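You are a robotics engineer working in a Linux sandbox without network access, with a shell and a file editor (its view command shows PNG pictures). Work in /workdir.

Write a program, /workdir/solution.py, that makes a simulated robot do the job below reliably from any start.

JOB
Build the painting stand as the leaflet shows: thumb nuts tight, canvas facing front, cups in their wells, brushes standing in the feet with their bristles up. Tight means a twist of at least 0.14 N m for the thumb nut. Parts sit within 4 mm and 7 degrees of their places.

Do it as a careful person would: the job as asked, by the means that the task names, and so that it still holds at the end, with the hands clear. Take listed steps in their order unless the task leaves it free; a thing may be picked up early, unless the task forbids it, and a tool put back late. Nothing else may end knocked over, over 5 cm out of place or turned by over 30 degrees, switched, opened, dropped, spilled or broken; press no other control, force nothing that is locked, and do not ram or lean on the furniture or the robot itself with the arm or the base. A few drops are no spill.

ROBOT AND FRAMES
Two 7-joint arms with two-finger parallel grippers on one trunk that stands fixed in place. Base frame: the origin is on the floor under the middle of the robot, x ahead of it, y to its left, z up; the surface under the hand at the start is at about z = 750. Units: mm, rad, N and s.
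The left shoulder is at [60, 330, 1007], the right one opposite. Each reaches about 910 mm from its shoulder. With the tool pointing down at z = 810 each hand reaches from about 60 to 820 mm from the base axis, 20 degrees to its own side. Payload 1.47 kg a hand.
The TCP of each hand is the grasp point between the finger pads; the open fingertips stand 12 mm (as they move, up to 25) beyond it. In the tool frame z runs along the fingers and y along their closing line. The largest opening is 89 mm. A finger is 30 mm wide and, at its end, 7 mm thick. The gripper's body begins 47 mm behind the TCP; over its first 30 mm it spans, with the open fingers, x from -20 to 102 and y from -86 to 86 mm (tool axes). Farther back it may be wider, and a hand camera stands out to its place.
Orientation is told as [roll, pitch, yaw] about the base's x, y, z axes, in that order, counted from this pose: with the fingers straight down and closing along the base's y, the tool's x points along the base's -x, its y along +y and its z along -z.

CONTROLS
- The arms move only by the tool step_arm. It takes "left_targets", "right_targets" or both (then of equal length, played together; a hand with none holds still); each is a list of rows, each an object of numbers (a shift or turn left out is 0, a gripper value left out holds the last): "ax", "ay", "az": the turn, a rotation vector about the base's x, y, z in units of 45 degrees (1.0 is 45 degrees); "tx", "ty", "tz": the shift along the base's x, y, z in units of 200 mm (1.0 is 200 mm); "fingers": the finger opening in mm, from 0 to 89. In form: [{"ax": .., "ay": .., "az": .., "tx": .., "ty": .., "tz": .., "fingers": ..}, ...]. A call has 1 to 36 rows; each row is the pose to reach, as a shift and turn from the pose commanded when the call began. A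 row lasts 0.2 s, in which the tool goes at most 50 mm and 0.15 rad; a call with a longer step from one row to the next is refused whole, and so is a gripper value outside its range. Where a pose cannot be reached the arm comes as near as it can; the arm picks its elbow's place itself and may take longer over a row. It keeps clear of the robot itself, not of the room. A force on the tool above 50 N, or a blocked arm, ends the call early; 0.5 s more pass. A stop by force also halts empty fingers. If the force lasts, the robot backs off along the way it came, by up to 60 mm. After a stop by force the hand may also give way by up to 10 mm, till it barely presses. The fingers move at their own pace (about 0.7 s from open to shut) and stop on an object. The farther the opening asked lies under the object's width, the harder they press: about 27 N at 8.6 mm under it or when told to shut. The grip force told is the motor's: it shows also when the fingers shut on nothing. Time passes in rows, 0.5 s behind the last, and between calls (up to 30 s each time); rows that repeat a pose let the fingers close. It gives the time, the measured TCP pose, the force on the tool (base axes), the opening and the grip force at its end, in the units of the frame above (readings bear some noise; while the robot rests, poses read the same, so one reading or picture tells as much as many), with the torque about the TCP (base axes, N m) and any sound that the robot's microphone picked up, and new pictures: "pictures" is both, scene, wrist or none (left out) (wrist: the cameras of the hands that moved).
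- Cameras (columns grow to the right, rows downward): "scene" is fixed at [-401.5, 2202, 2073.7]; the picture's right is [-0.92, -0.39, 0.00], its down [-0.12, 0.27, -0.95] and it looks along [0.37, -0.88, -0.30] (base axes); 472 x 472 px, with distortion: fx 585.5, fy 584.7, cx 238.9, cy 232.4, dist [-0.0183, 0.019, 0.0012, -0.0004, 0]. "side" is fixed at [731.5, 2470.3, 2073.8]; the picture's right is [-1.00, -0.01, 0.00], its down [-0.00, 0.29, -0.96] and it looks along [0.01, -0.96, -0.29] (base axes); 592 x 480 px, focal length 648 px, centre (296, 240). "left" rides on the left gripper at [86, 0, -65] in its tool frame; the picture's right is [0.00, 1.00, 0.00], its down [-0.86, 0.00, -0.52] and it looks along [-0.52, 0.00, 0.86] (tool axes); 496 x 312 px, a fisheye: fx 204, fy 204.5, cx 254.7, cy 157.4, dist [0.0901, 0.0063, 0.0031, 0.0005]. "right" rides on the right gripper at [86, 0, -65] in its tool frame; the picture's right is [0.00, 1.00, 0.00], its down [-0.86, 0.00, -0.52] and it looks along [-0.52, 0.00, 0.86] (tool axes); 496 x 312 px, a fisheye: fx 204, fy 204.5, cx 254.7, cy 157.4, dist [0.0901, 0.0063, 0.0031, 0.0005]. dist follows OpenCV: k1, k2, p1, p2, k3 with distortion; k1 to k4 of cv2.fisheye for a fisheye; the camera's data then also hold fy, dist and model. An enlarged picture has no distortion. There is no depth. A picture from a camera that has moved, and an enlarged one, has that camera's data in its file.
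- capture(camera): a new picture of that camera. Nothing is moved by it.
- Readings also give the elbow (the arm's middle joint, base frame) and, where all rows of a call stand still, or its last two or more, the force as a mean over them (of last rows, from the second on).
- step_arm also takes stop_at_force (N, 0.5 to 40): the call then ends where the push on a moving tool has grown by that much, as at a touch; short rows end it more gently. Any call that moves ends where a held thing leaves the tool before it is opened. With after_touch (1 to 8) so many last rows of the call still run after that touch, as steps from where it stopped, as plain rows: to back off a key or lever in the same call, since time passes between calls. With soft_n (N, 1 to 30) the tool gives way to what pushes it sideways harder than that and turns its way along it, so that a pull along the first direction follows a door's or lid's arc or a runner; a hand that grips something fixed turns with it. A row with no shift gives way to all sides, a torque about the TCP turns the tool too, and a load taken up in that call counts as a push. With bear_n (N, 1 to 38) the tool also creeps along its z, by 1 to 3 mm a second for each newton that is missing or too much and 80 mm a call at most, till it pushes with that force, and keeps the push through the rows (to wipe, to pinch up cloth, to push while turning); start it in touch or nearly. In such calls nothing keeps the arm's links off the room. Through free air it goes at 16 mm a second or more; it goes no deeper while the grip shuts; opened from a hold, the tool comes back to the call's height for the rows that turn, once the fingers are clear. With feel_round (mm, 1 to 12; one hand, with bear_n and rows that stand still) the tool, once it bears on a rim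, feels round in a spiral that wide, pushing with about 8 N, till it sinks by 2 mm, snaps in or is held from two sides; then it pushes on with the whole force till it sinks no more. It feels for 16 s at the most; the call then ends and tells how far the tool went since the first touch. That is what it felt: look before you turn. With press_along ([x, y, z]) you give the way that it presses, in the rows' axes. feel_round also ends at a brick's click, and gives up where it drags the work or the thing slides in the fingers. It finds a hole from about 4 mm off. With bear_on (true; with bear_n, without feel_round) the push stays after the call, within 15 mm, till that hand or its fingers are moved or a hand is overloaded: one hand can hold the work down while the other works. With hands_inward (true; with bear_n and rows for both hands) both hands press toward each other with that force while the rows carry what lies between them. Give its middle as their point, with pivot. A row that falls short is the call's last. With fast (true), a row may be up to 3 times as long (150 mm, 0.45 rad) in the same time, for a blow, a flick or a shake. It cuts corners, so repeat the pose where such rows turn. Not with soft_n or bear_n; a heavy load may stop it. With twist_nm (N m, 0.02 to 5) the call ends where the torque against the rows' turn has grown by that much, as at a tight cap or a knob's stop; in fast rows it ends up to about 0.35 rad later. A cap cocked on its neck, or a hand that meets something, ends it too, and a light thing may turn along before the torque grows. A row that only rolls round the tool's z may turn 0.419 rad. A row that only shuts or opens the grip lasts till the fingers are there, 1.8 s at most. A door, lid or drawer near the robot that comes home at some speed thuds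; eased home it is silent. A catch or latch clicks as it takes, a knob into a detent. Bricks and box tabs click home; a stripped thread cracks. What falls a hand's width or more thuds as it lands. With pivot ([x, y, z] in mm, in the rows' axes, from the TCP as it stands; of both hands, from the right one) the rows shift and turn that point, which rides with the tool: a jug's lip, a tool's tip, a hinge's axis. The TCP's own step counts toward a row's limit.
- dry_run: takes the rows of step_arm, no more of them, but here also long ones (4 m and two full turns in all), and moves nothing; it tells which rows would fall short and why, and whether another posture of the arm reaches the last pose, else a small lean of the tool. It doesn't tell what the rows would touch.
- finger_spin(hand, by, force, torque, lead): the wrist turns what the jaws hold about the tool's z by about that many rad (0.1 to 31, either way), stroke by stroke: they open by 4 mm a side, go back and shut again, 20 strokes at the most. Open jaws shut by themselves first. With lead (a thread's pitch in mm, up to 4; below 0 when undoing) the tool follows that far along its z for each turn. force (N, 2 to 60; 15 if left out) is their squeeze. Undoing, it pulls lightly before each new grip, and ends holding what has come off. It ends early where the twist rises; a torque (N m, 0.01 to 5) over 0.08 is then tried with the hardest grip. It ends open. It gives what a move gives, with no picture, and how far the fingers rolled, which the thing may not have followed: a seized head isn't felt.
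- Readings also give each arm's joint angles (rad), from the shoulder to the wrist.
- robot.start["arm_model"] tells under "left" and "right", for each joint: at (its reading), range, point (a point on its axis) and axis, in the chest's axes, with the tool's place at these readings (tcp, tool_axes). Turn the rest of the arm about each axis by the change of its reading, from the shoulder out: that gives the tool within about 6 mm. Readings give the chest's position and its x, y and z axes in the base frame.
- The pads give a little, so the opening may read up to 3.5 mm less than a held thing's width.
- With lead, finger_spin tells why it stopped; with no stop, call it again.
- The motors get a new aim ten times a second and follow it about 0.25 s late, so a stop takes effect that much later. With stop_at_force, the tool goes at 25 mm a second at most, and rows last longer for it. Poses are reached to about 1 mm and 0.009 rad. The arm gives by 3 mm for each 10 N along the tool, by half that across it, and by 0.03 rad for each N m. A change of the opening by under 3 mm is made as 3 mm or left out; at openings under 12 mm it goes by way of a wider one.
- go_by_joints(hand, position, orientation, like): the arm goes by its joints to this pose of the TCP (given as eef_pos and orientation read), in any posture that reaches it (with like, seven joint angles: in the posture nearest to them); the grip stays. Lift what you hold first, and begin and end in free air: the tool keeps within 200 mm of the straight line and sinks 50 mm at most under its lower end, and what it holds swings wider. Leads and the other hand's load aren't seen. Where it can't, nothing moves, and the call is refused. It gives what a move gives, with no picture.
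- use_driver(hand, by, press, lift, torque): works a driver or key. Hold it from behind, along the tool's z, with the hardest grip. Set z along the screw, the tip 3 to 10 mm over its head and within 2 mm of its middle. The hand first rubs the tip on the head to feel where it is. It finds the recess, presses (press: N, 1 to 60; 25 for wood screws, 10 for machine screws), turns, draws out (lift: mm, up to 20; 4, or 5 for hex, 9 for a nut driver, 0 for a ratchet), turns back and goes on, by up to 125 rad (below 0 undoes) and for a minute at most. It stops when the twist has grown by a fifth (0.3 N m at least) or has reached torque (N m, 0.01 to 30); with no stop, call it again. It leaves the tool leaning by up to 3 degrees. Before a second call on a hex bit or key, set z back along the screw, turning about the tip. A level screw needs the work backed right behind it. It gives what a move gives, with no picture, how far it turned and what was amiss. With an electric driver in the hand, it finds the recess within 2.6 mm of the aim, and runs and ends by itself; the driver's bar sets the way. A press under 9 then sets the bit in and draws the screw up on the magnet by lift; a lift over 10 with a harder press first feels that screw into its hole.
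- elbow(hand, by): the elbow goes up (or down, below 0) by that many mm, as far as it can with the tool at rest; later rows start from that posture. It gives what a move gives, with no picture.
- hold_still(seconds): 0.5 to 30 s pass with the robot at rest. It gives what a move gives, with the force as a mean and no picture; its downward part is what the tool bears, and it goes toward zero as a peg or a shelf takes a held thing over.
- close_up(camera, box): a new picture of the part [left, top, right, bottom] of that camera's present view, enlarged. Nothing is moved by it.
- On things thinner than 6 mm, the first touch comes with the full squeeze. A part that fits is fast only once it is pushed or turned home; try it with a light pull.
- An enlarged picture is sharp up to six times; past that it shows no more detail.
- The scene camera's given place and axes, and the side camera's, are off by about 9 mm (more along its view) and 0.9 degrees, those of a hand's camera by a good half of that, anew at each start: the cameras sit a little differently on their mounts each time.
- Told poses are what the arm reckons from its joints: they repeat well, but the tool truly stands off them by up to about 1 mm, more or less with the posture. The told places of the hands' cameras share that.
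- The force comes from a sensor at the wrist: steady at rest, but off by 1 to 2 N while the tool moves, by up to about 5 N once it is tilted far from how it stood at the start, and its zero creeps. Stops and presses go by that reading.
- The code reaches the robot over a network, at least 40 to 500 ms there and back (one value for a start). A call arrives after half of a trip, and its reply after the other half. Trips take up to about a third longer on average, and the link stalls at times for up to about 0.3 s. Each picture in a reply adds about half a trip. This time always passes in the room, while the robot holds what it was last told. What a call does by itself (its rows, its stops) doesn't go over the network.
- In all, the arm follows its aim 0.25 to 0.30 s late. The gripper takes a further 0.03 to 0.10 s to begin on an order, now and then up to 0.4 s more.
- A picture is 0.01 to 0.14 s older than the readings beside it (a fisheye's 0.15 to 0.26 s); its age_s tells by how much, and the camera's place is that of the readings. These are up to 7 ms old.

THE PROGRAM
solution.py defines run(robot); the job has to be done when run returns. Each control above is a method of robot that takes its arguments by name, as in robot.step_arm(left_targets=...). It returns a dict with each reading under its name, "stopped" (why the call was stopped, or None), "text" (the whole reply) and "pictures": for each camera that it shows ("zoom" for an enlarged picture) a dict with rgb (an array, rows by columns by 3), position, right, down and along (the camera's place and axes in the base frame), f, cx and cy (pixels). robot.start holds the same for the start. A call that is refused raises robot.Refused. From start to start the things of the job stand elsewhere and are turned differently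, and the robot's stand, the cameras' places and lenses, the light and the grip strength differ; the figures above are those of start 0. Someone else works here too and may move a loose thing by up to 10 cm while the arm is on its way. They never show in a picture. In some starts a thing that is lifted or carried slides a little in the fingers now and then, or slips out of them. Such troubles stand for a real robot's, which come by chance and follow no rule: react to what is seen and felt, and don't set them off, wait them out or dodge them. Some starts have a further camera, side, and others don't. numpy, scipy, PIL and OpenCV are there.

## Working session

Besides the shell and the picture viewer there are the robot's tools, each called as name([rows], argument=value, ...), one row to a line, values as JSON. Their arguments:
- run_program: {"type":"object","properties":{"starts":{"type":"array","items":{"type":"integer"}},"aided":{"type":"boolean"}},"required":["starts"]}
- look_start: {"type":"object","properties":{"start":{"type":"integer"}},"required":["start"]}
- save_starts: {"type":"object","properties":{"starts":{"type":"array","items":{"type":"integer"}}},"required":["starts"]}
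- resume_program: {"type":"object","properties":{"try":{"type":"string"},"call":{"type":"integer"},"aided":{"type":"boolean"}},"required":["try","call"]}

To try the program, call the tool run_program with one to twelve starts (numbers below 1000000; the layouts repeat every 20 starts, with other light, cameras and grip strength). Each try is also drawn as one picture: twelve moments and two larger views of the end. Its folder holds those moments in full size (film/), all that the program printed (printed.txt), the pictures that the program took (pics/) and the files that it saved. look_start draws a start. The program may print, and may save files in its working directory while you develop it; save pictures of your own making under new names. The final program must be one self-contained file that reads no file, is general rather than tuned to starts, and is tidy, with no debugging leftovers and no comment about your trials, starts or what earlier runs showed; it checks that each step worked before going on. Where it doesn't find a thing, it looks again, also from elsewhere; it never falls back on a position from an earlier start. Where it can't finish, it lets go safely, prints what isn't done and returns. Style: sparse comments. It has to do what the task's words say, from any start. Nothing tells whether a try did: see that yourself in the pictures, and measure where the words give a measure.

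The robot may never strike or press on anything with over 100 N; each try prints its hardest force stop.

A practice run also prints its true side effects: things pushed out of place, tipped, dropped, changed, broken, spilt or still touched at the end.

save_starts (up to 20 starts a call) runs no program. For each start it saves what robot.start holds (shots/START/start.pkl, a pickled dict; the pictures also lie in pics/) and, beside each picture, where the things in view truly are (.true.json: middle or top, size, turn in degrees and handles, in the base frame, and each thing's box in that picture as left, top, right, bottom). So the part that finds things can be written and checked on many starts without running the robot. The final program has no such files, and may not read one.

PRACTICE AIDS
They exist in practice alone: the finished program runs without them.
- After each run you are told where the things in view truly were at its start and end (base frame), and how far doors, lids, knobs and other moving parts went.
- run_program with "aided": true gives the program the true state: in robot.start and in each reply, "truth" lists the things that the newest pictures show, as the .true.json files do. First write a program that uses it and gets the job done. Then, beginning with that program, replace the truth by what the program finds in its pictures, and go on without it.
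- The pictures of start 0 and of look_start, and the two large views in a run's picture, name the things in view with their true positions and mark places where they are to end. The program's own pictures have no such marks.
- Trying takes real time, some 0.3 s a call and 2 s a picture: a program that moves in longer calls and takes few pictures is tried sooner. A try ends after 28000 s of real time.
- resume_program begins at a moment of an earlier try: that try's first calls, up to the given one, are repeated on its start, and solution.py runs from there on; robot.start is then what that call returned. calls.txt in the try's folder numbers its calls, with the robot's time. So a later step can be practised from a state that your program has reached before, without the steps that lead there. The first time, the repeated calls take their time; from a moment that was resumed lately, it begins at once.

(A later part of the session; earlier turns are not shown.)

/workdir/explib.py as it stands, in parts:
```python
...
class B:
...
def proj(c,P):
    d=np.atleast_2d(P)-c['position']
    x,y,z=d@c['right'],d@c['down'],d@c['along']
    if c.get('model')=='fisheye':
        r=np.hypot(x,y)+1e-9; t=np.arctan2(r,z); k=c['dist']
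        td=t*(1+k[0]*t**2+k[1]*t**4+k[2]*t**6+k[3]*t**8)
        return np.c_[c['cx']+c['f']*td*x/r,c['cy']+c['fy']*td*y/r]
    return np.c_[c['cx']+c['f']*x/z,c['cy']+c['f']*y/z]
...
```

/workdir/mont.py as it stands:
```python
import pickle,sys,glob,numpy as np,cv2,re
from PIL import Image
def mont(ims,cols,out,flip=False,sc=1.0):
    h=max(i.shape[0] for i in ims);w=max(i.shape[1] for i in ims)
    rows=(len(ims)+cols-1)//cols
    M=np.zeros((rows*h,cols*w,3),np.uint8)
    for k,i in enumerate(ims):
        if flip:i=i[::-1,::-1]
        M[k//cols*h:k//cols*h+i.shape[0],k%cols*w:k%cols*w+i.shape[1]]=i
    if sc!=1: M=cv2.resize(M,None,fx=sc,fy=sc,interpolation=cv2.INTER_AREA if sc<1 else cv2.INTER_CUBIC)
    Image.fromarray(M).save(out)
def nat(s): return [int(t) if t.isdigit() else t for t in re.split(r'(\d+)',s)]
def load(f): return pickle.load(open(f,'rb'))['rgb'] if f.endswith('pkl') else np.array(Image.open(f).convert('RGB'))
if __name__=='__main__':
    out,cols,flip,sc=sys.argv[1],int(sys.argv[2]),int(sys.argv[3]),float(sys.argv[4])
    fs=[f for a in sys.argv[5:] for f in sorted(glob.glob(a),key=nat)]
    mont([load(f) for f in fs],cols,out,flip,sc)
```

View /workdir/v/a.png

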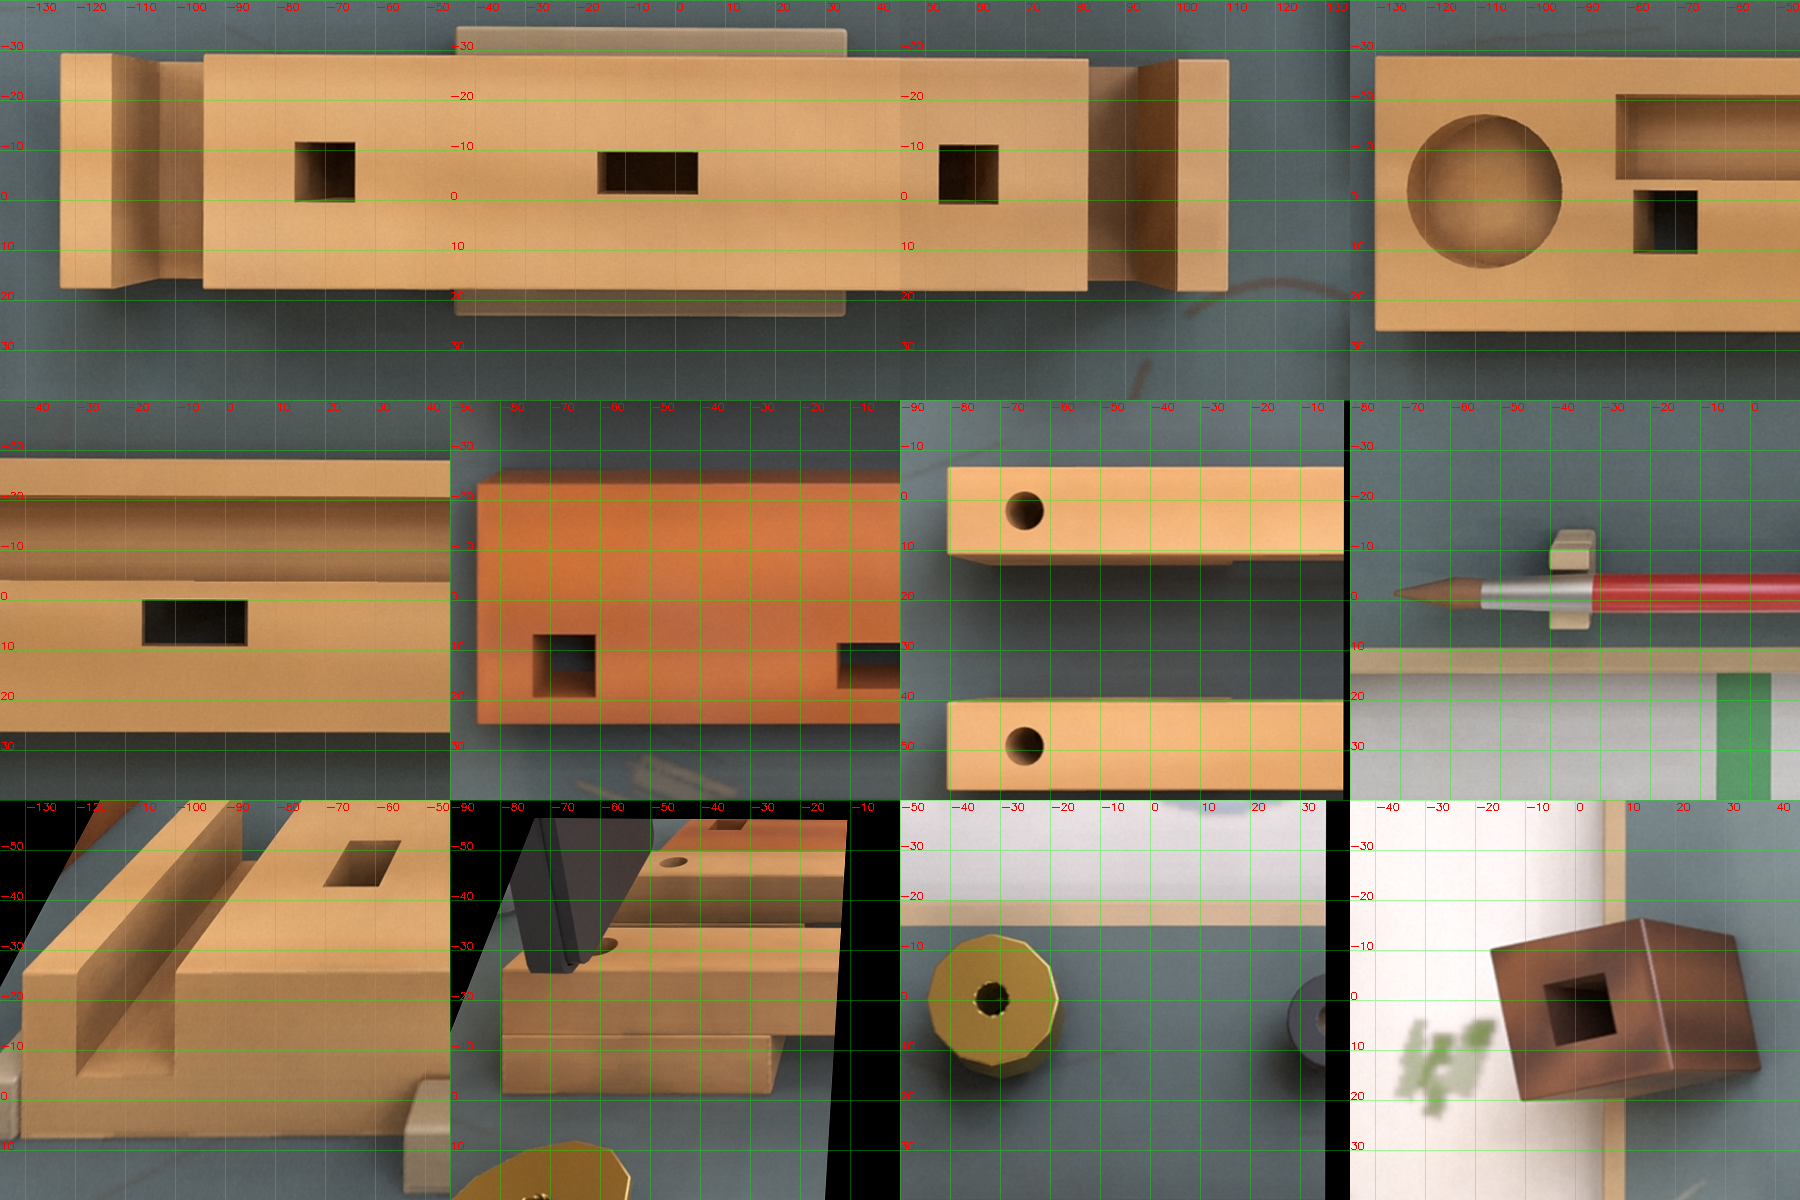

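```bash
mkdir -p /workdir/src; cd /workdir; cat > src/00_head.py <<'E'
"""Builds the painting stand of the leaflet with two arms and their hand cameras.

Lengths are in mm, angles in rad, forces in N. A pose is a 4 x 4 matrix in the base frame.
"""
import itertools

import cv2
import numpy as np
from scipy.spatial.transform import Rotation

HANDS = ('left', 'right')
X, Y, Z = np.eye(3)
DEG = np.pi / 180


# ---------------------------------------------------------------- geometry

def turn(vector):
    return cv2.Rodrigues(np.asarray(vector, float))[0]


def turn_of(R):
    return Rotation.from_matrix(R[:3, :3]).as_rotvec()


def pose(p=(0, 0, 0), R=None):
    T = np.eye(4)
    T[:3, 3] = p
    if R is not None:
        T[:3, :3] = R
    return T


def spin(vector):
    return pose(R=turn(vector))


def inv(T):
    return pose(-T[:3, :3].T @ T[:3, 3], T[:3, :3].T)


def apply(T, points):
    return np.asarray(points, float) @ T[:3, :3].T + T[:3, 3]


def nudged(T, twist):
    """T shifted and turned about its own origin, both in base axes."""
    return pose(T[:3, 3] + twist[:3], turn(twist[3:]) @ T[:3, :3])


def twist_between(A, B):
    return np.r_[B[:3, 3] - A[:3, 3], turn_of(B[:3, :3] @ A[:3, :3].T)]


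def norm(v):
    return np.linalg.norm(v, axis=-1)


def unit(v):
    v = np.asarray(v, float)
    return v / (norm(v)[..., None] + 1e-12)


def cross(a, b):
    return a[..., [1, 2, 0]] * b[..., [2, 0, 1]] - a[..., [2, 0, 1]] * b[..., [1, 2, 0]]


def angle(a, b):
    return np.arccos(np.clip(np.sum(unit(a) * unit(b), axis=-1), -1, 1))


CORNERS = np.array(list(itertools.product((-1., 1.), repeat=3)))


class Boxes:
    """A set of oriented boxes."""

    def __init__(self, centre=(), half=(), axes=None):
        self.centre = np.asarray(centre, float).reshape(-1, 3)
        self.half = np.asarray(half, float).reshape(-1, 3)
        self.axes = np.tile(np.eye(3), (len(self.half), 1, 1)) if axes is None else np.asarray(axes)

    @staticmethod
    def spans(*spans):
        s = np.array(spans, float).reshape(-1, 3, 2)
        return Boxes(s.mean(2), np.abs(s[..., 1] - s[..., 0]) / 2)

    @staticmethod
    def join(sets):
        sets = [Boxes()] + list(sets)
        return Boxes(*(np.concatenate([getattr(s, k) for s in sets]) for k in ('centre', 'half', 'axes')))

    def __len__(self):
        return len(self.half)

    def __add__(self, other):
        return Boxes.join([self, other])

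    def __getitem__(self, which):
        return Boxes(self.centre[which], self.half[which], self.axes[which].reshape(-1, 3, 3))

    def at(self, T):
        return Boxes(apply(T, self.centre), self.half, T[:3, :3] @ self.axes)

    def grown(self, by):
        return Boxes(self.centre, np.maximum(self.half + by, 0.01), self.axes)

    def corners(self):
        return (self.centre[:, None] + (CORNERS * self.half[:, None]) @ self.axes.transpose(0, 2, 1)).reshape(-1, 3)

    def distance(self, points):
        """From each point to each box."""
        local = (np.asarray(points)[None] - self.centre[:, None]) @ self.axes
        return norm(np.maximum(np.abs(local) - self.half[:, None], 0)).T

    def hides(self, points, eye):
        if not len(self) or not len(points):
            return np.zeros(len(points), bool)
        start = (points[None] - self.centre[:, None]) @ self.axes
        ray = (eye - points)[None] @ self.axes
        ray[np.abs(ray) < 1e-9] = 1e-9
        a, b = (-self.half[:, None] - start) / ray, (self.half[:, None] - start) / ray
        enter, leave = np.minimum(a, b).max(2), np.maximum(a, b).min(2)
        return ((leave > np.maximum(enter, 0)) & (enter < 1)).any(0)

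    def gaps(self, other, limit=40.0):
        """Per box, a lower bound of its distance to the other set; below 0 where they overlap."""
        out = np.full(len(self), limit)
        if not len(self) or not len(other):
            return out
        i, j = np.nonzero(other.distance(self.centre) - norm(self.half)[:, None] < limit)
        if not len(i):
            return out
        A, a, b = self.axes[i].transpose(0, 2, 1), self.half[i], other.half[j]
        R = A @ other.axes[j]
        t = np.einsum('nij,nj->ni', A, other.centre[j] - self.centre[i])
        M = np.abs(R)
        gap = np.maximum((np.abs(t) - a - np.einsum('nij,nj->ni', M, b)).max(1),
                         (np.abs(np.einsum('ni,nij->nj', t, R)) - b - np.einsum('ni,nij->nj', a, M)).max(1))
        p, q = [1, 2, 0], [2, 0, 1]
        across = (np.abs(t[:, q, None] * R[:, p] - t[:, p, None] * R[:, q])
                  - a[:, p, None] * M[:, q] - a[:, q, None] * M[:, p]
                  - b[:, None, p] * M[:, :, q] - b[:, None, q] * M[:, :, p])
        length = np.sqrt(np.maximum(1 - R ** 2, 1e-12))
        gap = np.maximum(gap, np.where(length > 0.05, across / length, -1e9).max((1, 2)))
        np.minimum.at(out, i, gap)
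        return out

    def gap(self, other, limit=40.0):
        return self.gaps(other, limit).min(initial=limit)
E
cat > src/10_shape.py <<'E'


# ---------------------------------------------------------------- shapes

class Shape:
    """What a part fills (boxes) and shows (edges), in its own frame."""

    def __init__(self, paint, step=2.5):
        self.paint, self.step = paint, step
        self.solid = Boxes()
        self.opaque = Boxes()
        self.rows = []
        self.tubes = []

    def fill(self, *spans):
        self.solid += Boxes.spans(*spans)
        self.opaque += Boxes.spans(*spans).grown(-0.15)
        return self

    def edge(self, a, b, n1, n2, depth, hole=False, count=None):
        a, b = np.array(a, float), np.array(b, float)
        length = norm(b - a)
        count = count or int(np.clip(round(length / self.step), 5, 48))
        margin = min(1.0, 0.2 * length) / length
        weight = 1.5 if hole else np.sqrt(length / count / self.step)
        for t in np.linspace(margin, 1 - margin, count):
            self.rows.append(np.r_[a + t * (b - a), (b - a) / length, n1, n2, depth, hole, weight])

    def prism(self, outline, axis, low, high, sides=True):
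        """Edges of a counter-clockwise outline drawn out along an axis."""
        u, v, w = np.roll(np.eye(3), -axis - 1, 0)
        points = [a * u + b * v for a, b in outline]
        for before, a, b in zip(points[-1:] + points, points, points[1:] + points[:1]):
            normal, previous = unit(cross(b - a, w)), unit(cross(a - before, w))
            for level, cap in ((low, -w), (high, w)):
                self.edge(a + level * w, b + level * w, cap, normal, high - low)
            if sides and cross(previous, normal) @ w > 0:
                self.edge(a + low * w, a + high * w, previous, normal, min(norm(b - a), norm(a - before)))
        return self

    def slab(self, x, y, z):
        self.prism([(x[0], y[0]), (x[1], y[0]), (x[1], y[1]), (x[0], y[1])], 2, *z)
        return self.fill((x, y, z))

    def slot(self, x, y, size, *levels):
        """Rims of a rectangular hole; a level is (z, the side that the face looks to)."""
        a, b = size[0] / 2, size[1] / 2
        for z, side in levels:
            for s in (-1, 1):
                self.edge((x + s * a, y - b, z), (x + s * a, y + b, z), side * Z, -s * X, 99, True)
                self.edge((x - a, y + s * b, z), (x + a, y + s * b, z), side * Z, -s * Y, 99, True)
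        return self

    def ring(self, x, y, radius, *levels, hole=True, depth=99, count=20):
        for z, side in levels:
            for t in np.arange(count) * 2 * np.pi / count:
                out = np.array([np.cos(t), np.sin(t), 0])
                self.rows.append(np.r_[np.array([x, y, z]) + radius * out, cross(Z, out), side * Z,
                                       -out if hole else out, depth, hole, 1.5 if hole else 1.0])
        return self

    def tube(self, low, high, radius, top=None, painted=True):
        self.tubes.append((low, high, radius, radius if top is None else top, painted))
        return self

    def done(self):
        self.table = np.array(self.rows).reshape(-1, 15)
        corners = self.solid.corners()
        self.low, self.high = corners.min(0), corners.max(0)
        return self

    def seen_from(self, eye, focal):
        """Edge points facing the eye: places, tangents, outward sides, weights, and
        kinds (0 outline, 1 crease, 2 rim of a hole, 3 outline of another colour)."""
        t = self.table
        way = eye - t[:, :3]
        far = norm(way)
        f1, f2 = (way * t[:, 6:9]).sum(1) / far, (way * t[:, 9:12]).sum(1) / far
        hole = t[:, 13] > 0
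        crease = (np.minimum(f1, f2) > 0) & ~hole
        narrow = np.minimum(f1, f2) * t[:, 12] * focal / far < 5
        keep = np.where(hole, f1 > 0.15, (np.maximum(f1, f2) > 0) & ~(crease & narrow))
        kind = np.where(hole, 2, crease * 1)
        parts = [(t[keep, :3], t[keep, 3:6], t[keep, 6:9] + t[keep, 9:12], t[keep, 14], kind[keep])]
        reach = np.hypot(eye[0], eye[1])
        for low, high, r0, r1, painted in self.tubes:
            if reach > 1.5 * r0:
                s = np.linspace(0.08, 0.92, int(np.clip((high - low) / self.step * 1.5, 4, 30)))
                for side in (-1, 1):
                    t = np.arctan2(eye[1], eye[0]) + side * np.arccos(r0 / reach)
                    out = np.array([np.cos(t), np.sin(t), 0])
                    a, b = r0 * out + low * Z, r1 * out + high * Z
                    ones = np.ones((len(s), 1))
                    parts.append((a + s[:, None] * (b - a), ones * unit(b - a), ones * out, ones[:, 0],
                                  np.full(len(s), 0 if painted else 3)))
        P, tangent, out, weight, kind = (np.concatenate(c) for c in zip(*parts))
        keep = ~self.opaque.hides(P + 0.2 * out, eye)
        return P[keep], tangent[keep], out[keep], weight[keep], kind[keep]
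E
cat > src/30_fit.py <<'E'


# ---------------------------------------------------------------- pictures and fitting

class Eye:
    """A hand camera: how it sits on its mount and how it tints."""

    def __init__(self):
        self.mount = np.eye(4)
        self.tint = np.zeros(2)


class Station:
    """One resting pose of a camera; sway is how far it stands off the told place."""

    def __init__(self, eye, told, blind):
        self.eye, self.told, self.blind = eye, told, blind
        self.sway = np.zeros(6)

    @property
    def T(self):
        return nudged(self.told @ self.eye.mount, self.sway)


def camera_pose(picture):
    u, _, v = np.linalg.svd(np.c_[picture['right'], picture['down'], picture['along']])
    return pose(picture['position'], u @ v)


class View:
    def __init__(self, picture, station):
        self.station = station
        self.rgb = picture['rgb']
        self.f = np.array([picture['f'], picture.get('fy', picture['f'])])
        self.centre = np.array([picture['cx'], picture['cy']]) - 0.5
        self.bend = picture['dist'] if picture.get('model') == 'fisheye' else None

    def pixels(self, local):
        if self.bend is None:
            return self.centre + self.f * local[:, :2] / np.maximum(local[:, 2:], 1e-3)
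        r = norm(local[:, :2]) + 1e-9
        t = np.arctan2(r, local[:, 2])
        t = t * np.polyval(np.r_[self.bend[::-1], 1], t * t)
        return self.centre + self.f * local[:, :2] * (t / r)[:, None]

    def project(self, points):
        return self.pixels(apply(inv(self.station.T), np.atleast_2d(points)))

    def inside(self, uv, margin=3):
        h, w = self.rgb.shape[:2]
        ok = (uv[:, 0] > margin) & (uv[:, 0] < w - 1 - margin) & (uv[:, 1] > margin) & (uv[:, 1] < h - 1 - margin)
        return ok if self.bend is None else ok & (norm(uv - self.centre) < 238)

    def sample(self, uv):
        uv = uv.astype(np.float32)
        return cv2.remap(self.rgb.astype(np.float32), uv[..., 0], uv[..., 1], cv2.INTER_LINEAR,
                         borderMode=cv2.BORDER_REPLICATE)


class Body:
    """A shape at a pose, tied to a prior: sigma holds mm along and rad about the given axes."""

    def __init__(self, shape, T, sigma=(20, 20, 20, 0.5, 0.5, 0.5), axes=None):
        self.shape, self.T, self.prior = shape, T.copy(), T.copy()
        frame = np.kron(np.eye(2), np.eye(3) if axes is None else axes)
        self.info = frame @ np.diag(1 / np.square(np.array(sigma, float))) @ frame.T
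        self.score = self.count = self.rims = 0.0
        self.cov = np.linalg.inv(self.info)

    def spread(self, point=(0, 0, 0)):
        """Covariance of the place of one of its points."""
        J = np.c_[np.eye(3), cross(np.eye(3), (self.T[:3, :3] @ np.asarray(point, float))[None]).T]
        return J @ self.cov @ J.T


class Trace:
    """The edges of one body in one view, and the steps in the picture that lie near them."""

    def __init__(self, body, view, blind, reach):
        self.body, self.view = body, view
        eye = view.station.T[:3, 3]
        P, tangent, out, weight, kind = body.shape.seen_from(apply(inv(body.T), eye), view.f[0])
        world, R = apply(body.T, P), body.T[:3, :3]
        uv = view.project(world)
        along = (view.project(world + 0.1 * tangent @ R.T) - uv) * 10
        scale = view.f[0] / norm(world - eye)
        keep = view.inside(uv, 4) & (norm(along) > 0.2 * scale)
        keep[keep] = ~blind.hides(world[keep] + 0.3 * out[keep] @ R.T, eye)
        self.P, self.weight, self.kind = P[keep], weight[keep], kind[keep]
        if not keep.any():
            return
        self.uv, along, self.scale = uv[keep], unit(along[keep]), scale[keep]
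        self.normal = along[:, ::-1] * (1, -1)
        outward = view.project(world[keep] + 0.1 * out[keep] @ R.T) - self.uv
        self.normal[(outward * self.normal).sum(1) < 0] *= -1
        self.find_steps(along, int(np.clip(reach * np.median(self.scale), 3, 45)) + 4)

    def find_steps(self, along, reach):
        s = np.arange(-reach, reach + 1.0)
        line = self.uv[:, None] + s[None, :, None] * self.normal[:, None]
        wide = np.clip(0.3 * np.median(self.scale), 0.7, 2.0)
        strip = self.view.sample(np.concatenate([line + k * wide * along[:, None] for k in (-1, 0, 1)]))
        strip = cv2.GaussianBlur(strip.reshape(3, *line.shape[:2], 3).mean(0), (5, 1), 0.8)
        step = np.zeros_like(strip)
        step[:, 1:-1] = strip[:, 2:] - strip[:, :-2]
        grey = step.mean(2, keepdims=True)
        power = np.sqrt(grey[..., 0] ** 2 + 2 * ((step - grey) ** 2).sum(2)) / (strip.mean(2) + 50)
        own = likeness(strip, self.body.shape.paint, self.view.station.eye.tint)
        inner, outer = np.roll(own, 3, 1), np.roll(own, -3, 1)
        kind = self.kind[:, None]
        suits = np.where(kind == 0, (0.1 + 0.9 * inner) * (1 - 0.6 * outer),
                         np.where(kind == 1, 0.1 + 0.5 * np.minimum(inner, outer),
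                                  np.where(kind == 2, 0.1 + 0.9 * inner, 0.7)))
        a, b, c = np.roll(power, 1, 1), power, np.roll(power, -1, 1)
        merit = np.where((b > a) & (b >= c), b * b / (b * b + 0.06 ** 2) * suits, 0)
        merit[:, :3] = merit[:, -3:] = 0
        best = np.argsort(-merit, 1)[:, :4]
        self.merit = np.take_along_axis(merit, best, 1)
        self.offset = np.take_along_axis(s + 0.5 * (a - c) / np.minimum(a - 2 * b + c, -1e-9), best, 1)
        self.offset[self.merit == 0] = 1e3

    def misses(self):
        """How far each step lies from the edge as it now projects, and that edge's gradient."""
        C = self.view.station.T
        world = apply(self.body.T, self.P)
        local = apply(inv(C), world)
        at = (self.view.pixels(local) * self.normal).sum(1)
        slope = np.stack([(self.view.pixels(local + 0.01 * e) * self.normal).sum(1) - at for e in (X, Y, Z)], 1)
        miss = self.offset - (at - (self.uv * self.normal).sum(1))[:, None]
        return miss, 100 * slope @ C[:3, :3].T, world


def fit(bodies, views, blind=Boxes(), reach=4.0, sway=None, mounts=False):
    """Moves the bodies (and, if asked, the cameras) till their edges lie on those in the views."""
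    stations = list({id(v.station): v.station for v in views}.values())
    free = list(bodies) + (stations if sway else []) + (list({s.eye: 0 for s in stations}) if mounts else [])
    slot = {id(item): slice(6 * i, 6 * i + 6) for i, item in enumerate(free)}
    stages = [reach]
    while stages[-1] > 0.6:
        stages.append(stages[-1] / 2.5)
    for stage in stages + [0.0]:
        traces = []
        for body in bodies:
            others = Boxes.join([blind] + [b.shape.opaque.at(b.T) for b in bodies if b is not body])
            traces += [Trace(body, v, others + v.station.blind, stage) for v in views]
        traces = [t for t in traces if len(t.P)]
        for share in (0.6, 0.4, 0.25):
            H, g = np.zeros((6 * len(free),) * 2), np.zeros(6 * len(free))
            for item in free:
                k = slot[id(item)]
                if isinstance(item, Body):
                    info, off = item.info, twist_between(item.prior, item.T)
                elif isinstance(item, Station):
                    info, off = np.diag(1 / np.square(np.repeat(sway, 3))), item.sway
                else:
                    info, off = np.diag(1 / np.square([6, 6, 6, 0.012, 0.012, 0.012])), twist_between(np.eye(4), item.mount)
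                H[k, k] += info
                g[k] -= info @ off
            for t in traces:
                miss, slope, world = t.misses()
                sigma = np.maximum(share * stage * t.scale, 0.9)[:, None]
                odds = t.merit * np.exp(-0.5 * np.minimum((miss / sigma) ** 2, 60))
                total = odds.sum(1) + 1e-12
                wanted = (odds * miss).sum(1) / total
                weight = t.weight * total / (total + 0.12) / (1 + (sigma[:, 0] / 1.5) ** 2)
                C = t.view.station.T
                J = np.zeros((len(world), len(g)))
                J[:, slot[id(t.body)]] = np.c_[slope, cross(world - t.body.T[:3, 3], slope)]
                moved = -np.c_[slope, cross(world - C[:3, 3], slope)]
                if sway:
                    J[:, slot[id(t.view.station)]] = moved
                if mounts:
                    J[:, slot[id(t.view.station.eye)]] = moved @ np.kron(np.eye(2), t.view.station.told[:3, :3])
                H += J.T @ (J * weight[:, None])
                g += J.T @ (weight * wanted)
            cov = np.linalg.inv(H)
            change = cov @ g
            for item in free:
                k = slot[id(item)]
                if isinstance(item, Body):
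                    item.T, item.cov = nudged(item.T, change[k]), cov[k, k]
                elif isinstance(item, Station):
                    item.sway = item.sway + change[k]
                else:
                    item.mount = nudged(item.mount, change[k])
    for body in bodies:
        rate(body, [t for t in traces if t.body is body])
    return traces


def rate(body, traces):
    """score: the share of its outline and rims that the pictures bear out; rims: of the rims alone."""
    body.score = body.count = body.rims = 0.0
    if traces:
        met = np.concatenate([np.minimum(2.5 * (t.merit * (np.abs(t.misses()[0]) < np.maximum(1.3, 0.25 * t.scale)[:, None]))
                                         .max(1), 1) for t in traces])
        kind, weight = np.concatenate([t.kind for t in traces]), np.concatenate([t.weight for t in traces])
        weight = weight * np.where(kind == 1, 0.25, 1)
        body.count = weight.sum()
        body.score = (met * weight).sum() / (body.count + 3)
        body.rims = met[kind == 2].mean() if (kind == 2).sum() > 5 else body.score
E
cat > src/20_paint.py <<'E'


# Colours as log(R/G), log(G/B) under white light, and their spreads.
PAINTS = {'beech': (0.30, 0.45, 0.09, 0.16), 'cherry': (0.58, 0.52, 0.13, 0.2), 'walnut': (0.38, 0.2, 0.14, 0.13),
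          'brass': (0.25, 1.0, 0.14, 0.4), 'red': (1.3, -0.1, 0.5, 0.3)}


def chroma(rgb, tint):
    log = np.log(rgb + 4.0)
    return log[..., 0] - log[..., 1] - tint[0], log[..., 1] - log[..., 2] - tint[1]


def likeness(rgb, paint, tint):
    if paint not in PAINTS:
        return np.full(rgb.shape[:-1], 0.7, np.float32)
    u, v = chroma(rgb, tint)
    u0, v0, du, dv = PAINTS[paint]
    return 1 / (1 + (((u - u0) / du) ** 2 + ((v - v0) / dv) ** 2) ** 2 / 4)
E
cat > dims.py <<'E'
import pickle,glob,sys
exec(open('src/00_head.py').read()+open('src/10_shape.py').read()+open('src/20_paint.py').read()+open('src/30_fit.py').read())
from PIL import Image
from mont import mont
def beam(p):
    s=Shape('beech');L,h,a,b,f,w=p['L']/2,p['h'],p['ny']-p['nw']/2,p['ny']+p['nw']/2,p['nf'],p['w']/2
    s.prism([(-L,0),(L,0),(L,h),(b,h),(b,f),(a,f),(a,h),(-a,h),(-a,f),(-b,f),(-b,h),(-L,h)],0,-w,w)
    s.fill(((-w,w),(-L,L),(0,f)),((-w,w),(-a,a),(0,h)),((-w,w),(b,L),(0,h)),((-w,w),(-L,-b),(0,h)))
    for y in(-1,1): s.slot(0,y*p['py'],(p['hole'],)*2,(h,1))
    s.slot(0,0,(p['sd'],p['sw']),(h,1))
    s.opaque+=Boxes.spans(((-w-7,w+7),(-46,46),(0,10)),((-w+8,w-8),(-L-7,L+7),(0,10)))
    return s.done()
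def ledge(p):
    s=Shape('beech').slab((-27.5,27.5),(-124,124),(-7,7))
    for y in(-1,1): s.slot(p['hx'],y*p['py'],(p['hole'],)*2,(7,1),(-7,-1)).ring(p['wx'],y*p['wy'],p['wr'],(7,1),count=32)
    s.slot(p['hx'],0,(p['sd'],p['sw']),(7,1),(-7,-1)).slot(p['gx'],0,(p['gw'],p['gl']),(7,1))
    return s.done()
def clamp(p):
    s=Shape('cherry').slab((-24.5,24.5),(-84,84),(-7,7))
    for y in(-1,1): s.slot(p['hx'],y*p['py'],(p['hole'],)*2,(7,1),(-7,-1))
    return s.slot(p['hx'],0,(p['sd'],p['sw']),(7,1),(-7,-1)).done()
def rail(p):
    s=Shape('beech').slab((-12,12),(-84,84),(-6,6))
    for y in(-1,1): s.ring(0,y*p['py'],p['r'],(6,1),(-6,-1))
    return s.slot(0,0,(p['sd'],p['sw']),(6,1),(-6,-1)).done()
def foot(p):
    s=Shape('beech');n,t=p['n'],p['t']-13
    s.prism([(-13,-80),(13,-80),(13,80),(-13,80),(-13,n),(t,n),(t,-n),(-13,-n)],1,-9,9)
    s.fill(((-80,80),(-9,9),(t,13)),((-80,-n),(-9,9),(-13,13)),((n,80),(-9,9),(-13,13)))
    return s.ring(p['hx'],0,p['r'],(13,1)).done()
def block(p): return Shape('walnut').slab((-16,16),(-16,16),(-15,15)).slot(0,0,(p['hole'],)*2,(15,1),(-15,-1)).done()
def post(p):
    s=Shape('beech').slab((-6,6),(-6,6),(-111,p['top'])).tube(p['top'],111,p['r'],painted=False).ring(0,0,p['r'],(111,1),hole=False)
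    return s.done()
def washer(p): return Shape(None,1.).ring(0,0,10,(2,1),(-2,-1),hole=False,depth=4,count=32).ring(0,0,p['r'],(2,1)).fill(((-7,7),(-7,7),(-2,2))).done()
def nut(p):
    s=Shape('brass').prism([(p['R']*np.cos(a),p['R']*np.sin(a)) for a in np.arange(12)*np.pi/6],2,p['lo'],7,sides=False)
    r=p['R']*.68
    return s.ring(0,0,p['r'],(7,1)).fill(((-r,r),(-r,r),(p['lo'],7))).done()
def fingers(w):
    tip=12+np.sqrt(55**2-(w/2-9)**2)-42.04
    return Boxes.spans(*[b for s in(-1,1) for b in [((-16,16),(s*w/2,s*(w/2+14)),(tip-39,tip+1)),((-16,16),(s*w/2,s*(w/2+40)),(tip-90,tip-36))]],((-30,30),(-52,52),(-150,-46)))
CAM=pose([86,0,-65],np.c_[[0,1,0],[-0.8557,0,-0.5175],[-0.5175,0,0.8557]])
def draw(traces,views,out,cols=4,sc=1.0):
    ims=[]
    for v in views:
        im=v.rgb.copy()
        for t in traces:
            if t.view is v:
                m=t.misses()[0];ok=((np.abs(m)<1.3)*t.merit).max(1)>0.15
                for (x,y),o in zip(v.project(apply(t.body.T,t.P)),ok): cv2.circle(im,(int(x*16),int(y*16)),18,(0,255,0) if o else (255,0,255),-1,cv2.LINE_AA,4)
        ims.append(im)
    mont(ims,cols,out,sc=sc)
def refine(fn,p,bodies,views,blind=Boxes()):
    keys=list(p)
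    for it in range(3):
        sh=fn(p)
        for b in bodies:b.shape=sh
        tr=fit(bodies,views,blind,reach=1.0 if it==0 else .5)
        A=[];r=[]
        for t in tr:
            miss,slope,world=t.misses()
            k=np.argmax(t.merit*np.exp(-.5*(miss/1.5)**2),1);m=miss[np.arange(len(k)),k];ok=np.abs(m)<2.5
            idx=np.argmin(norm(t.P[:,None]-sh.table[None,:,:3]),1);ok&=norm(sh.table[idx,:3]-t.P)<1e-6
            J=np.zeros((len(m),len(keys)+6*len(bodies)))
            for i,key in enumerate(keys):
                s2=fn({**p,key:p[key]+1e-4})
                if len(s2.table)!=len(sh.table): s2=fn({**p,key:p[key]-1e-4});sg=-1
                else: sg=1
                J[:,i]=sg*((s2.table[idx,:3]-t.P)@t.body.T[:3,:3].T*slope).sum(1)*1e4
            j=len(keys)+6*bodies.index(t.body)
            J[:,j:j+6]=np.c_[slope,cross(world-t.body.T[:3,3],slope)]
            A.append(J[ok]);r.append(m[ok])
        A=np.vstack(A);r=np.concatenate(r);H=A.T@A+np.eye(A.shape[1])*.3
        d=np.linalg.solve(H,A.T@r)
        for i,key in enumerate(keys):p[key]+=d[i]
    print(fn.__name__,{k:round(float(v),2) for k,v in p.items()},'rms %.2f'%(r-A@d).std(),[(b.T[:3,3].round(2).tolist(),round(b.score,2)) for b in bodies])
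    return p
if __name__=='__main__':
    d='runs/004_start0/';eyes={'l':Eye(),'r':Eye()};V={}
    for n,e in dict(beamT='l',beamF='l',ledgeT='l',ledgeF='l',feetT='r',feetF='r').items():
        pics=[pickle.load(open(f,'rb')) for f in sorted(glob.glob(d+n+'_*.pkl'))]
        T=camera_pose(pics[0]);st=Station(eyes[e],T,fingers(89).at(T@inv(CAM)))
        V[n]=[View(p,st) for p in pics]
    P=dict(beam=dict(L=240,h=32,ny=101,nw=18.6,nf=12,w=48,py=66,hole=12.5,sd=8.5,sw=20.5),ledge=dict(hx=5.5,py=66,hole=12.8,wx=-.5,wy=102,wr=15.5,sd=9,sw=21,gx=-11.5,gw=17,gl=151),
      clamp=dict(hx=12.5,py=66,hole=12.8,sd=9,sw=21),rail=dict(py=66,r=3.3,sd=9,sw=21),foot=dict(n=24.5,t=12,hx=-64,r=3.9),block=dict(hole=12.8),washer=dict(r=3.3),nut=dict(R=13,lo=-3,r=3))
    Rz=lambda a:turn([0,0,a*DEG])
    bb=Body(beam(P['beam']),pose([526,20,762]),(10,10,1,.002,.002,.03));lb=Body(ledge(P['ledge']),pose([492,315,769]),(1,1,.3,.002,.002,.03))
    vl=V['beamT'][:3]+V['beamF']+V['ledgeT'][:3]+V['ledgeF'][:3]
    for it in range(3):
        tr=fit([bb,lb],vl,reach=10 if it==0 else 1,mounts=True,sway=(.3,.001))
        print(twist_between(np.eye(4),eyes['l'].mount).round(4),[V[n][0].station.sway.round(3).tolist() for n in V][:4])
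        refine(beam,P['beam'],[bb],vl);refine(ledge,P['ledge'],[lb],vl)
    draw(tr,vl,'v/a.png',4,.8)
    rb=Body(rail(P['rail']),pose([368,247,763],Rz(10)@turn([0,-.2,0])));fit([rb],V['ledgeT'][5:7],reach=8);refine(rail,P['rail'],[rb],V['ledgeT'][5:7])
    s=(1,1,.3,.002,.002,.03)
    fs=[Body(foot(P['foot']),pose([x,-230,775],Rz(90)),s) for x in(469,517)];cb=Body(clamp(P['clamp']),pose([574,-230,769]),s)
    kb=Body(block(P['block']),pose([486,-401,777],Rz(12)),s);ws=[Body(washer(P['washer']),pose([420,y,771]),s) for y in(-210,-155)];nb=Body(nut(P['nut']),pose([417,-280,769]),s)
    vr=V['feetT']+V['feetF'][:4]
    for it in range(2):
        tr=fit(fs+[cb,kb,nb]+ws,vr,reach=8 if it==0 else 1,mounts=True,sway=(.3,.001))
        print(twist_between(np.eye(4),eyes['r'].mount).round(4))
        refine(foot,P['foot'],fs,vr);refine(clamp,P['clamp'],[cb],vr);refine(block,P['block'],[kb],vr);refine(washer,P['washer'],ws,vr);refine(nut,P['nut'],[nb],vr)
    draw(tr,vr,'v/b.png',4,.8)
E
time python3 dims.py
```

```text
[ 2.9273e+00  9.2360e-01 -1.5981e+00 -2.0000e-04  1.2100e-02 -4.2000e-03] [[0.123, -0.051, -0.111, -0.0, -0.001, 0.001], [-0.045, -0.006, 0.097, -0.001, 0.001, -0.001], [0.045, 0.169, 0.017, 0.001, -0.0, -0.001], [-0.143, -0.107, -0.135, 0.0, -0.0, 0.001]]
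beam {'L': 240.22, 'h': 31.61, 'ny': 100.56, 'nw': 18.7, 'nf': 11.71, 'w': 48.22, 'py': 66.26, 'hole': 12.11, 'sd': 8.47, 'sw': 20.49} rms 0.69 [([525.96, 19.75, 762.03], np.float64(0.82))]
ledge {'hx': 5.56, 'py': 66.1, 'hole': 12.61, 'wx': -0.46, 'wy': 102.11, 'wr': 15.41, 'sd': 9.09, 'sw': 21.12, 'gx': -11.47, 'gw': 17.06, 'gl': 152.04} rms 0.47 [([492.22, 314.93, 769.11], np.float64(0.98))]
[ 2.8139e+00  3.7300e-01 -1.8333e+00 -7.0000e-04  1.2300e-02 -3.4000e-03] [[0.044, -0.049, 0.016, -0.001, -0.0, 0.0], [-0.089, -0.135, -0.122, -0.0, 0.001, -0.0], [0.141, 0.199, -0.064, 0.001, -0.0, -0.001], [-0.082, -0.009, 0.036, -0.0, -0.0, 0.001]]
beam {'L': 240.52, 'h': 31.62, 'ny': 100.42, 'nw': 18.6, 'nf': 11.72, 'w': 48.22, 'py': 66.29, 'hole': 12.12, 'sd': 8.48, 'sw': 20.5} rms 0.47 [([525.34, 19.62, 761.95], np.float64(0.97))]
ledge {'hx': 5.56, 'py': 66.12, 'hole': 12.6, 'wx': -0.46, 'wy': 102.16, 'wr': 15.41, 'sd': 9.09, 'sw': 21.13, 'gx': -11.46, 'gw': 17.06, 'gl': 152.11} rms 0.46 [([491.86, 314.94, 769.13], np.float64(0.99))]
[ 2.7131e+00  1.7820e-01 -1.8597e+00 -1.1000e-03  1.2600e-02 -3.4000e-03] [[0.019, -0.088, 0.038, -0.001, -0.0, -0.0], [-0.047, -0.191, -0.205, -0.0, 0.001, -0.0], [0.145, 0.234, -0.065, 0.001, -0.0, -0.001], [-0.094, 0.051, 0.117, -0.0, -0.0, 0.001]]
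beam {'L': 240.51, 'h': 31.6, 'ny': 100.42, 'nw': 18.6, 'nf': 11.71, 'w': 48.22, 'py': 66.29, 'hole': 12.12, 'sd': 8.49, 'sw': 20.49} rms 0.44 [([525.24, 19.55, 761.87], np.float64(0.97))]
ledge {'hx': 5.56, 'py': 66.13, 'hole': 12.61, 'wx': -0.45, 'wy': 102.17, 'wr': 15.42, 'sd': 9.09, 'sw': 21.13, 'gx': -11.46, 'gw': 17.07, 'gl': 152.13} rms 0.46 [([491.75, 314.94, 769.12], np.float64(0.99))]
rail {'py': 66.26, 'r': 3.59, 'sd': 9.04, 'sw': 21.11} rms 0.55 [([367.43, 246.65, 762.38], np.float64(0.99))]
[ 3.1254e+00 -1.8400e-02 -4.4110e+00  6.8000e-03 -3.6000e-03  6.5000e-03]
foot {'n': 24.44, 't': 12.32, 'hx': -64.1, 'r': 3.79} rms 0.49 [([469.05, -229.83, 775.23], np.float64(0.95)), ([517.08, -230.2, 774.62], np.float64(0.96))]
clamp {'hx': 12.64, 'py': 66.13, 'hole': 12.55, 'sd': 9.07, 'sw': 20.78} rms 0.56 [([574.64, -230.52, 768.47], np.float64(0.85))]
block {'hole': 12.81} rms 0.42 [([485.07, -401.88, 776.48], np.float64(0.88))]
washer {'r': 3.64} rms 0.68 [([420.1, -209.48, 770.82], np.float64(0.81)), ([420.46, -154.27, 770.94], np.float64(0.79))]
nut {'R': 13.4, 'lo': -2.8, 'r': 3.24} rms 0.78 [([416.62, -279.7, 770.0], np.float64(0.92))]
[ 2.8478e+00 -5.6260e-01 -4.6261e+00  4.7000e-03 -2.4000e-03  3.2000e-03]
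foot {'n': 24.44, 't': 12.35, 'hx': -64.17, 'r': 3.79} rms 0.51 [([468.85, -229.85, 775.26], np.float64(0.95)), ([516.92, -230.06, 774.81], np.float64(0.95))]
clamp {'hx': 12.65, 'py': 66.14, 'hole': 12.55, 'sd': 9.07, 'sw': 20.78} rms 0.58 [([574.5, -230.19, 768.83], np.float64(0.85))]
block {'hole': 12.81} rms 0.42 [([485.49, -401.91, 776.5], np.float64(0.88))]
washer {'r': 3.64} rms 0.67 [([419.78, -209.66, 770.76], np.float64(0.81)), ([419.95, -154.44, 770.82], np.float64(0.81))]
nut {'R': 13.52, 'lo': -2.42, 'r': 3.22} rms 0.48 [([416.55, -279.85, 769.87], np.float64(0.92))]
real	0m17.911s
user	0m17.798s
sys	0m0.190s
```

View /workdir/v/b.png

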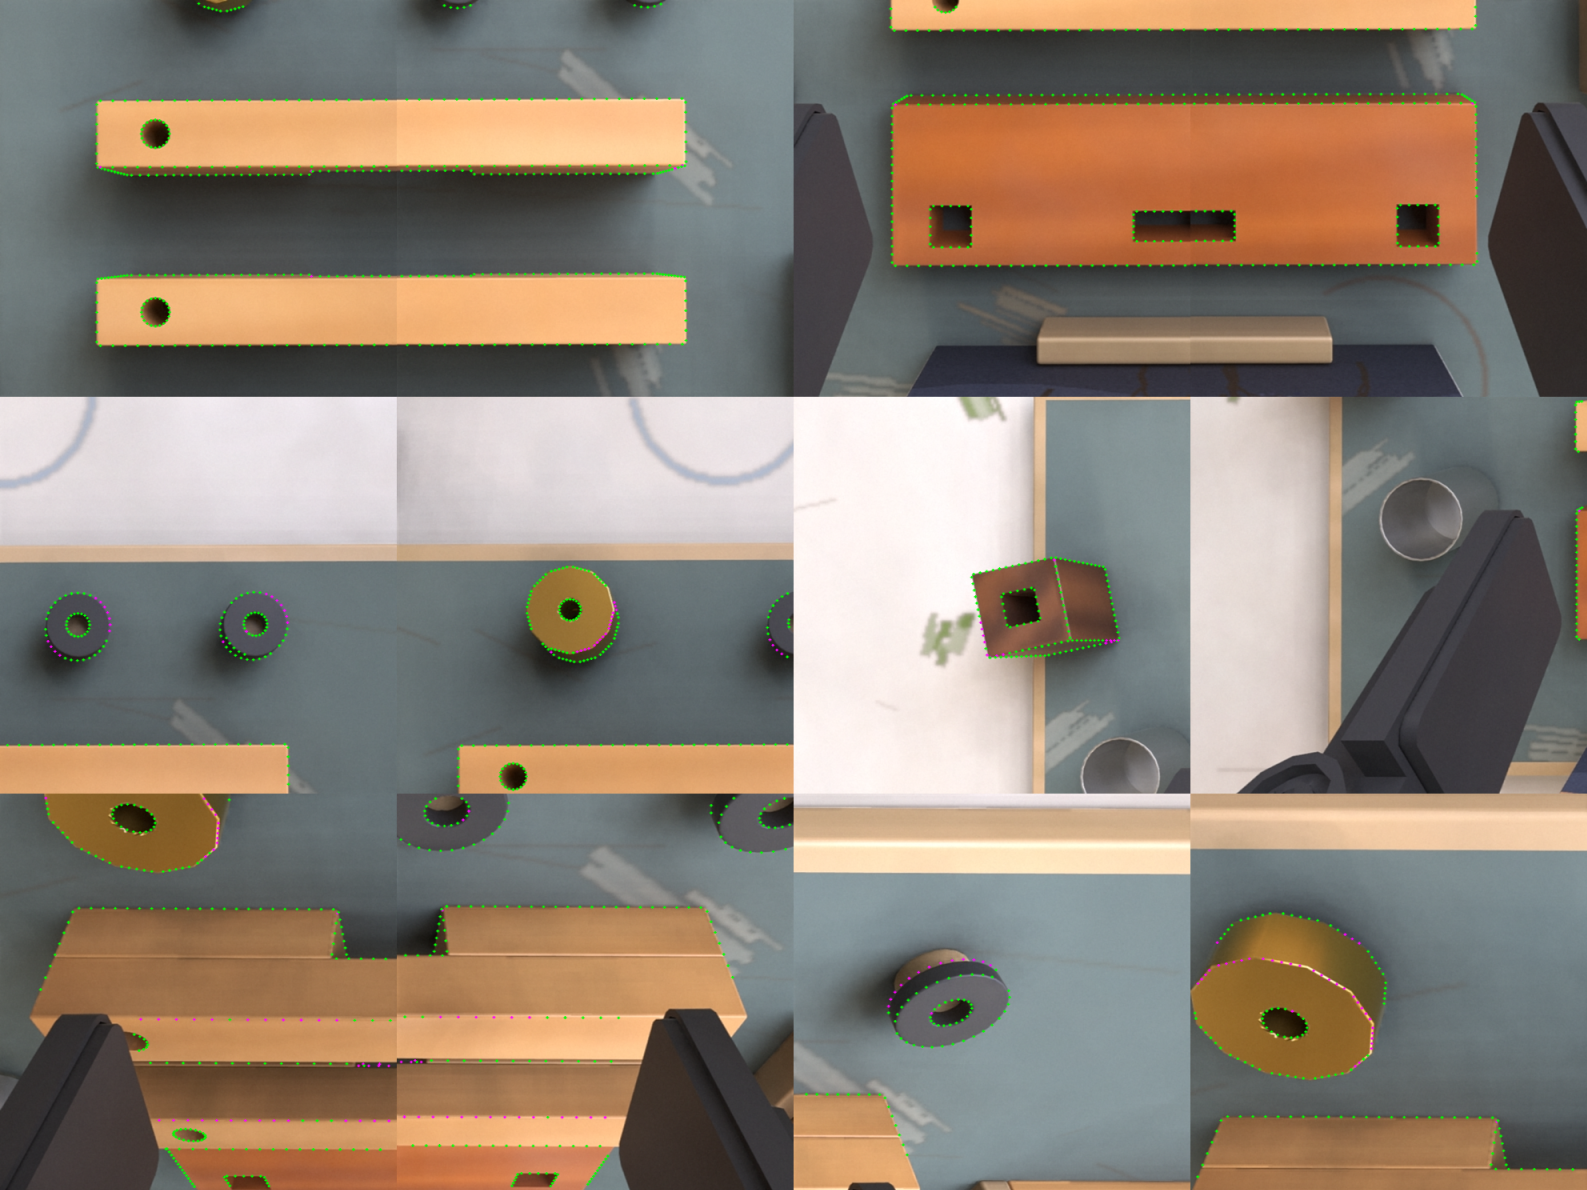

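```bash
cd /workdir
tail -12 runs/005_start0/calls.txt; cat explib.py > solution.py; cat >> solution.py <<'E'
import time
def run(robot):
    b=B(robot)
    t0=time.time()
    out=open('log.txt','w')
    def P(*a): print(*a,file=out,flush=True)
    P(t0)
    def show(tag,r): P(tag,r['clock'],r['left_eef_pos'],r['left_orientation'],r['left_joint angles'],round(time.time()-t0,1),r['stopped'])
    r=robot.go_by_joints(hand='left',position=[450,250,1000],orientation=[0,0,2.0]);show('gbj',r)
    P(r['text'][-400:])
    r=robot.go_by_joints(hand='left',position=[450,250,1000],orientation=[0,0,2.0],like=[1.2,-0.6,-0.9,2.2,-0.4,1.4,-0.3]);show('gbj like',r)
    r=robot.go_by_joints(hand='left',position=[450,150,1000],orientation=[-0.7,0,1.5]);show('gbj',r)
    r=robot.step_arm(left_targets=[{'tz':-0.1}]);show('step',r)
    r=robot.step_arm(left_targets=[{'tz':-0.1}]*3);show('step',r)
    r=robot.hold_still(seconds=0.5);show('hold',r)
    base=np.array([450,150,960.]);cum=np.zeros(3)
    rs=np.random.RandomState(0)
    for k in range(14):
        d=rs.uniform(-1,1,3)*[.6,.6,0]-cum;cum+=d
        if k%2: rows=[{'tx':d[0]/200,'ty':d[1]/200}]
        else: rows=[{'tx':d[0]/200,'ty':d[1]/200,'tz':5/200}]+[{'tx':d[0]/200,'ty':d[1]/200}]
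        r=robot.step_arm(left_targets=rows)
        P(k%2,cum.round(2),(np.array(r['left_eef_pos'])-base-cum).round(2),r['left_orientation'],r['clock'])
    r=robot.capture(camera='left');P(r['clock'],time.time()-t0,list(r))
    r=robot.close_up(camera='left',box=[0,0,496,312]);P(r['clock'],time.time()-t0,{k:(v if k!='rgb' else v.shape) for k,v in r['pictures']['zoom'].items()})
    r=robot.close_up(camera='left',box=[100,100,300,150]);P(r['clock'],time.time()-t0,{k:(v if k!='rgb' else v.shape) for k,v in r['pictures']['zoom'].items()})
    r=robot.step_arm(left_targets=[{'tz':0.1}],pictures='wrist');P(r['clock'],time.time()-t0,list(r['pictures']))
    P(time.time())
E
```

```text
66 91.7 s hold_still
67 93.1 s step_arm
68 94.6 s hold_still
69 95.9 s step_arm
70 97.3 s hold_still
71 98.5 s step_arm
72 100.0 s hold_still
73 101.3 s step_arm
74 102.8 s hold_still
75 104.1 s step_arm
76 105.5 s hold_still
77 106.0 s dry_run
```

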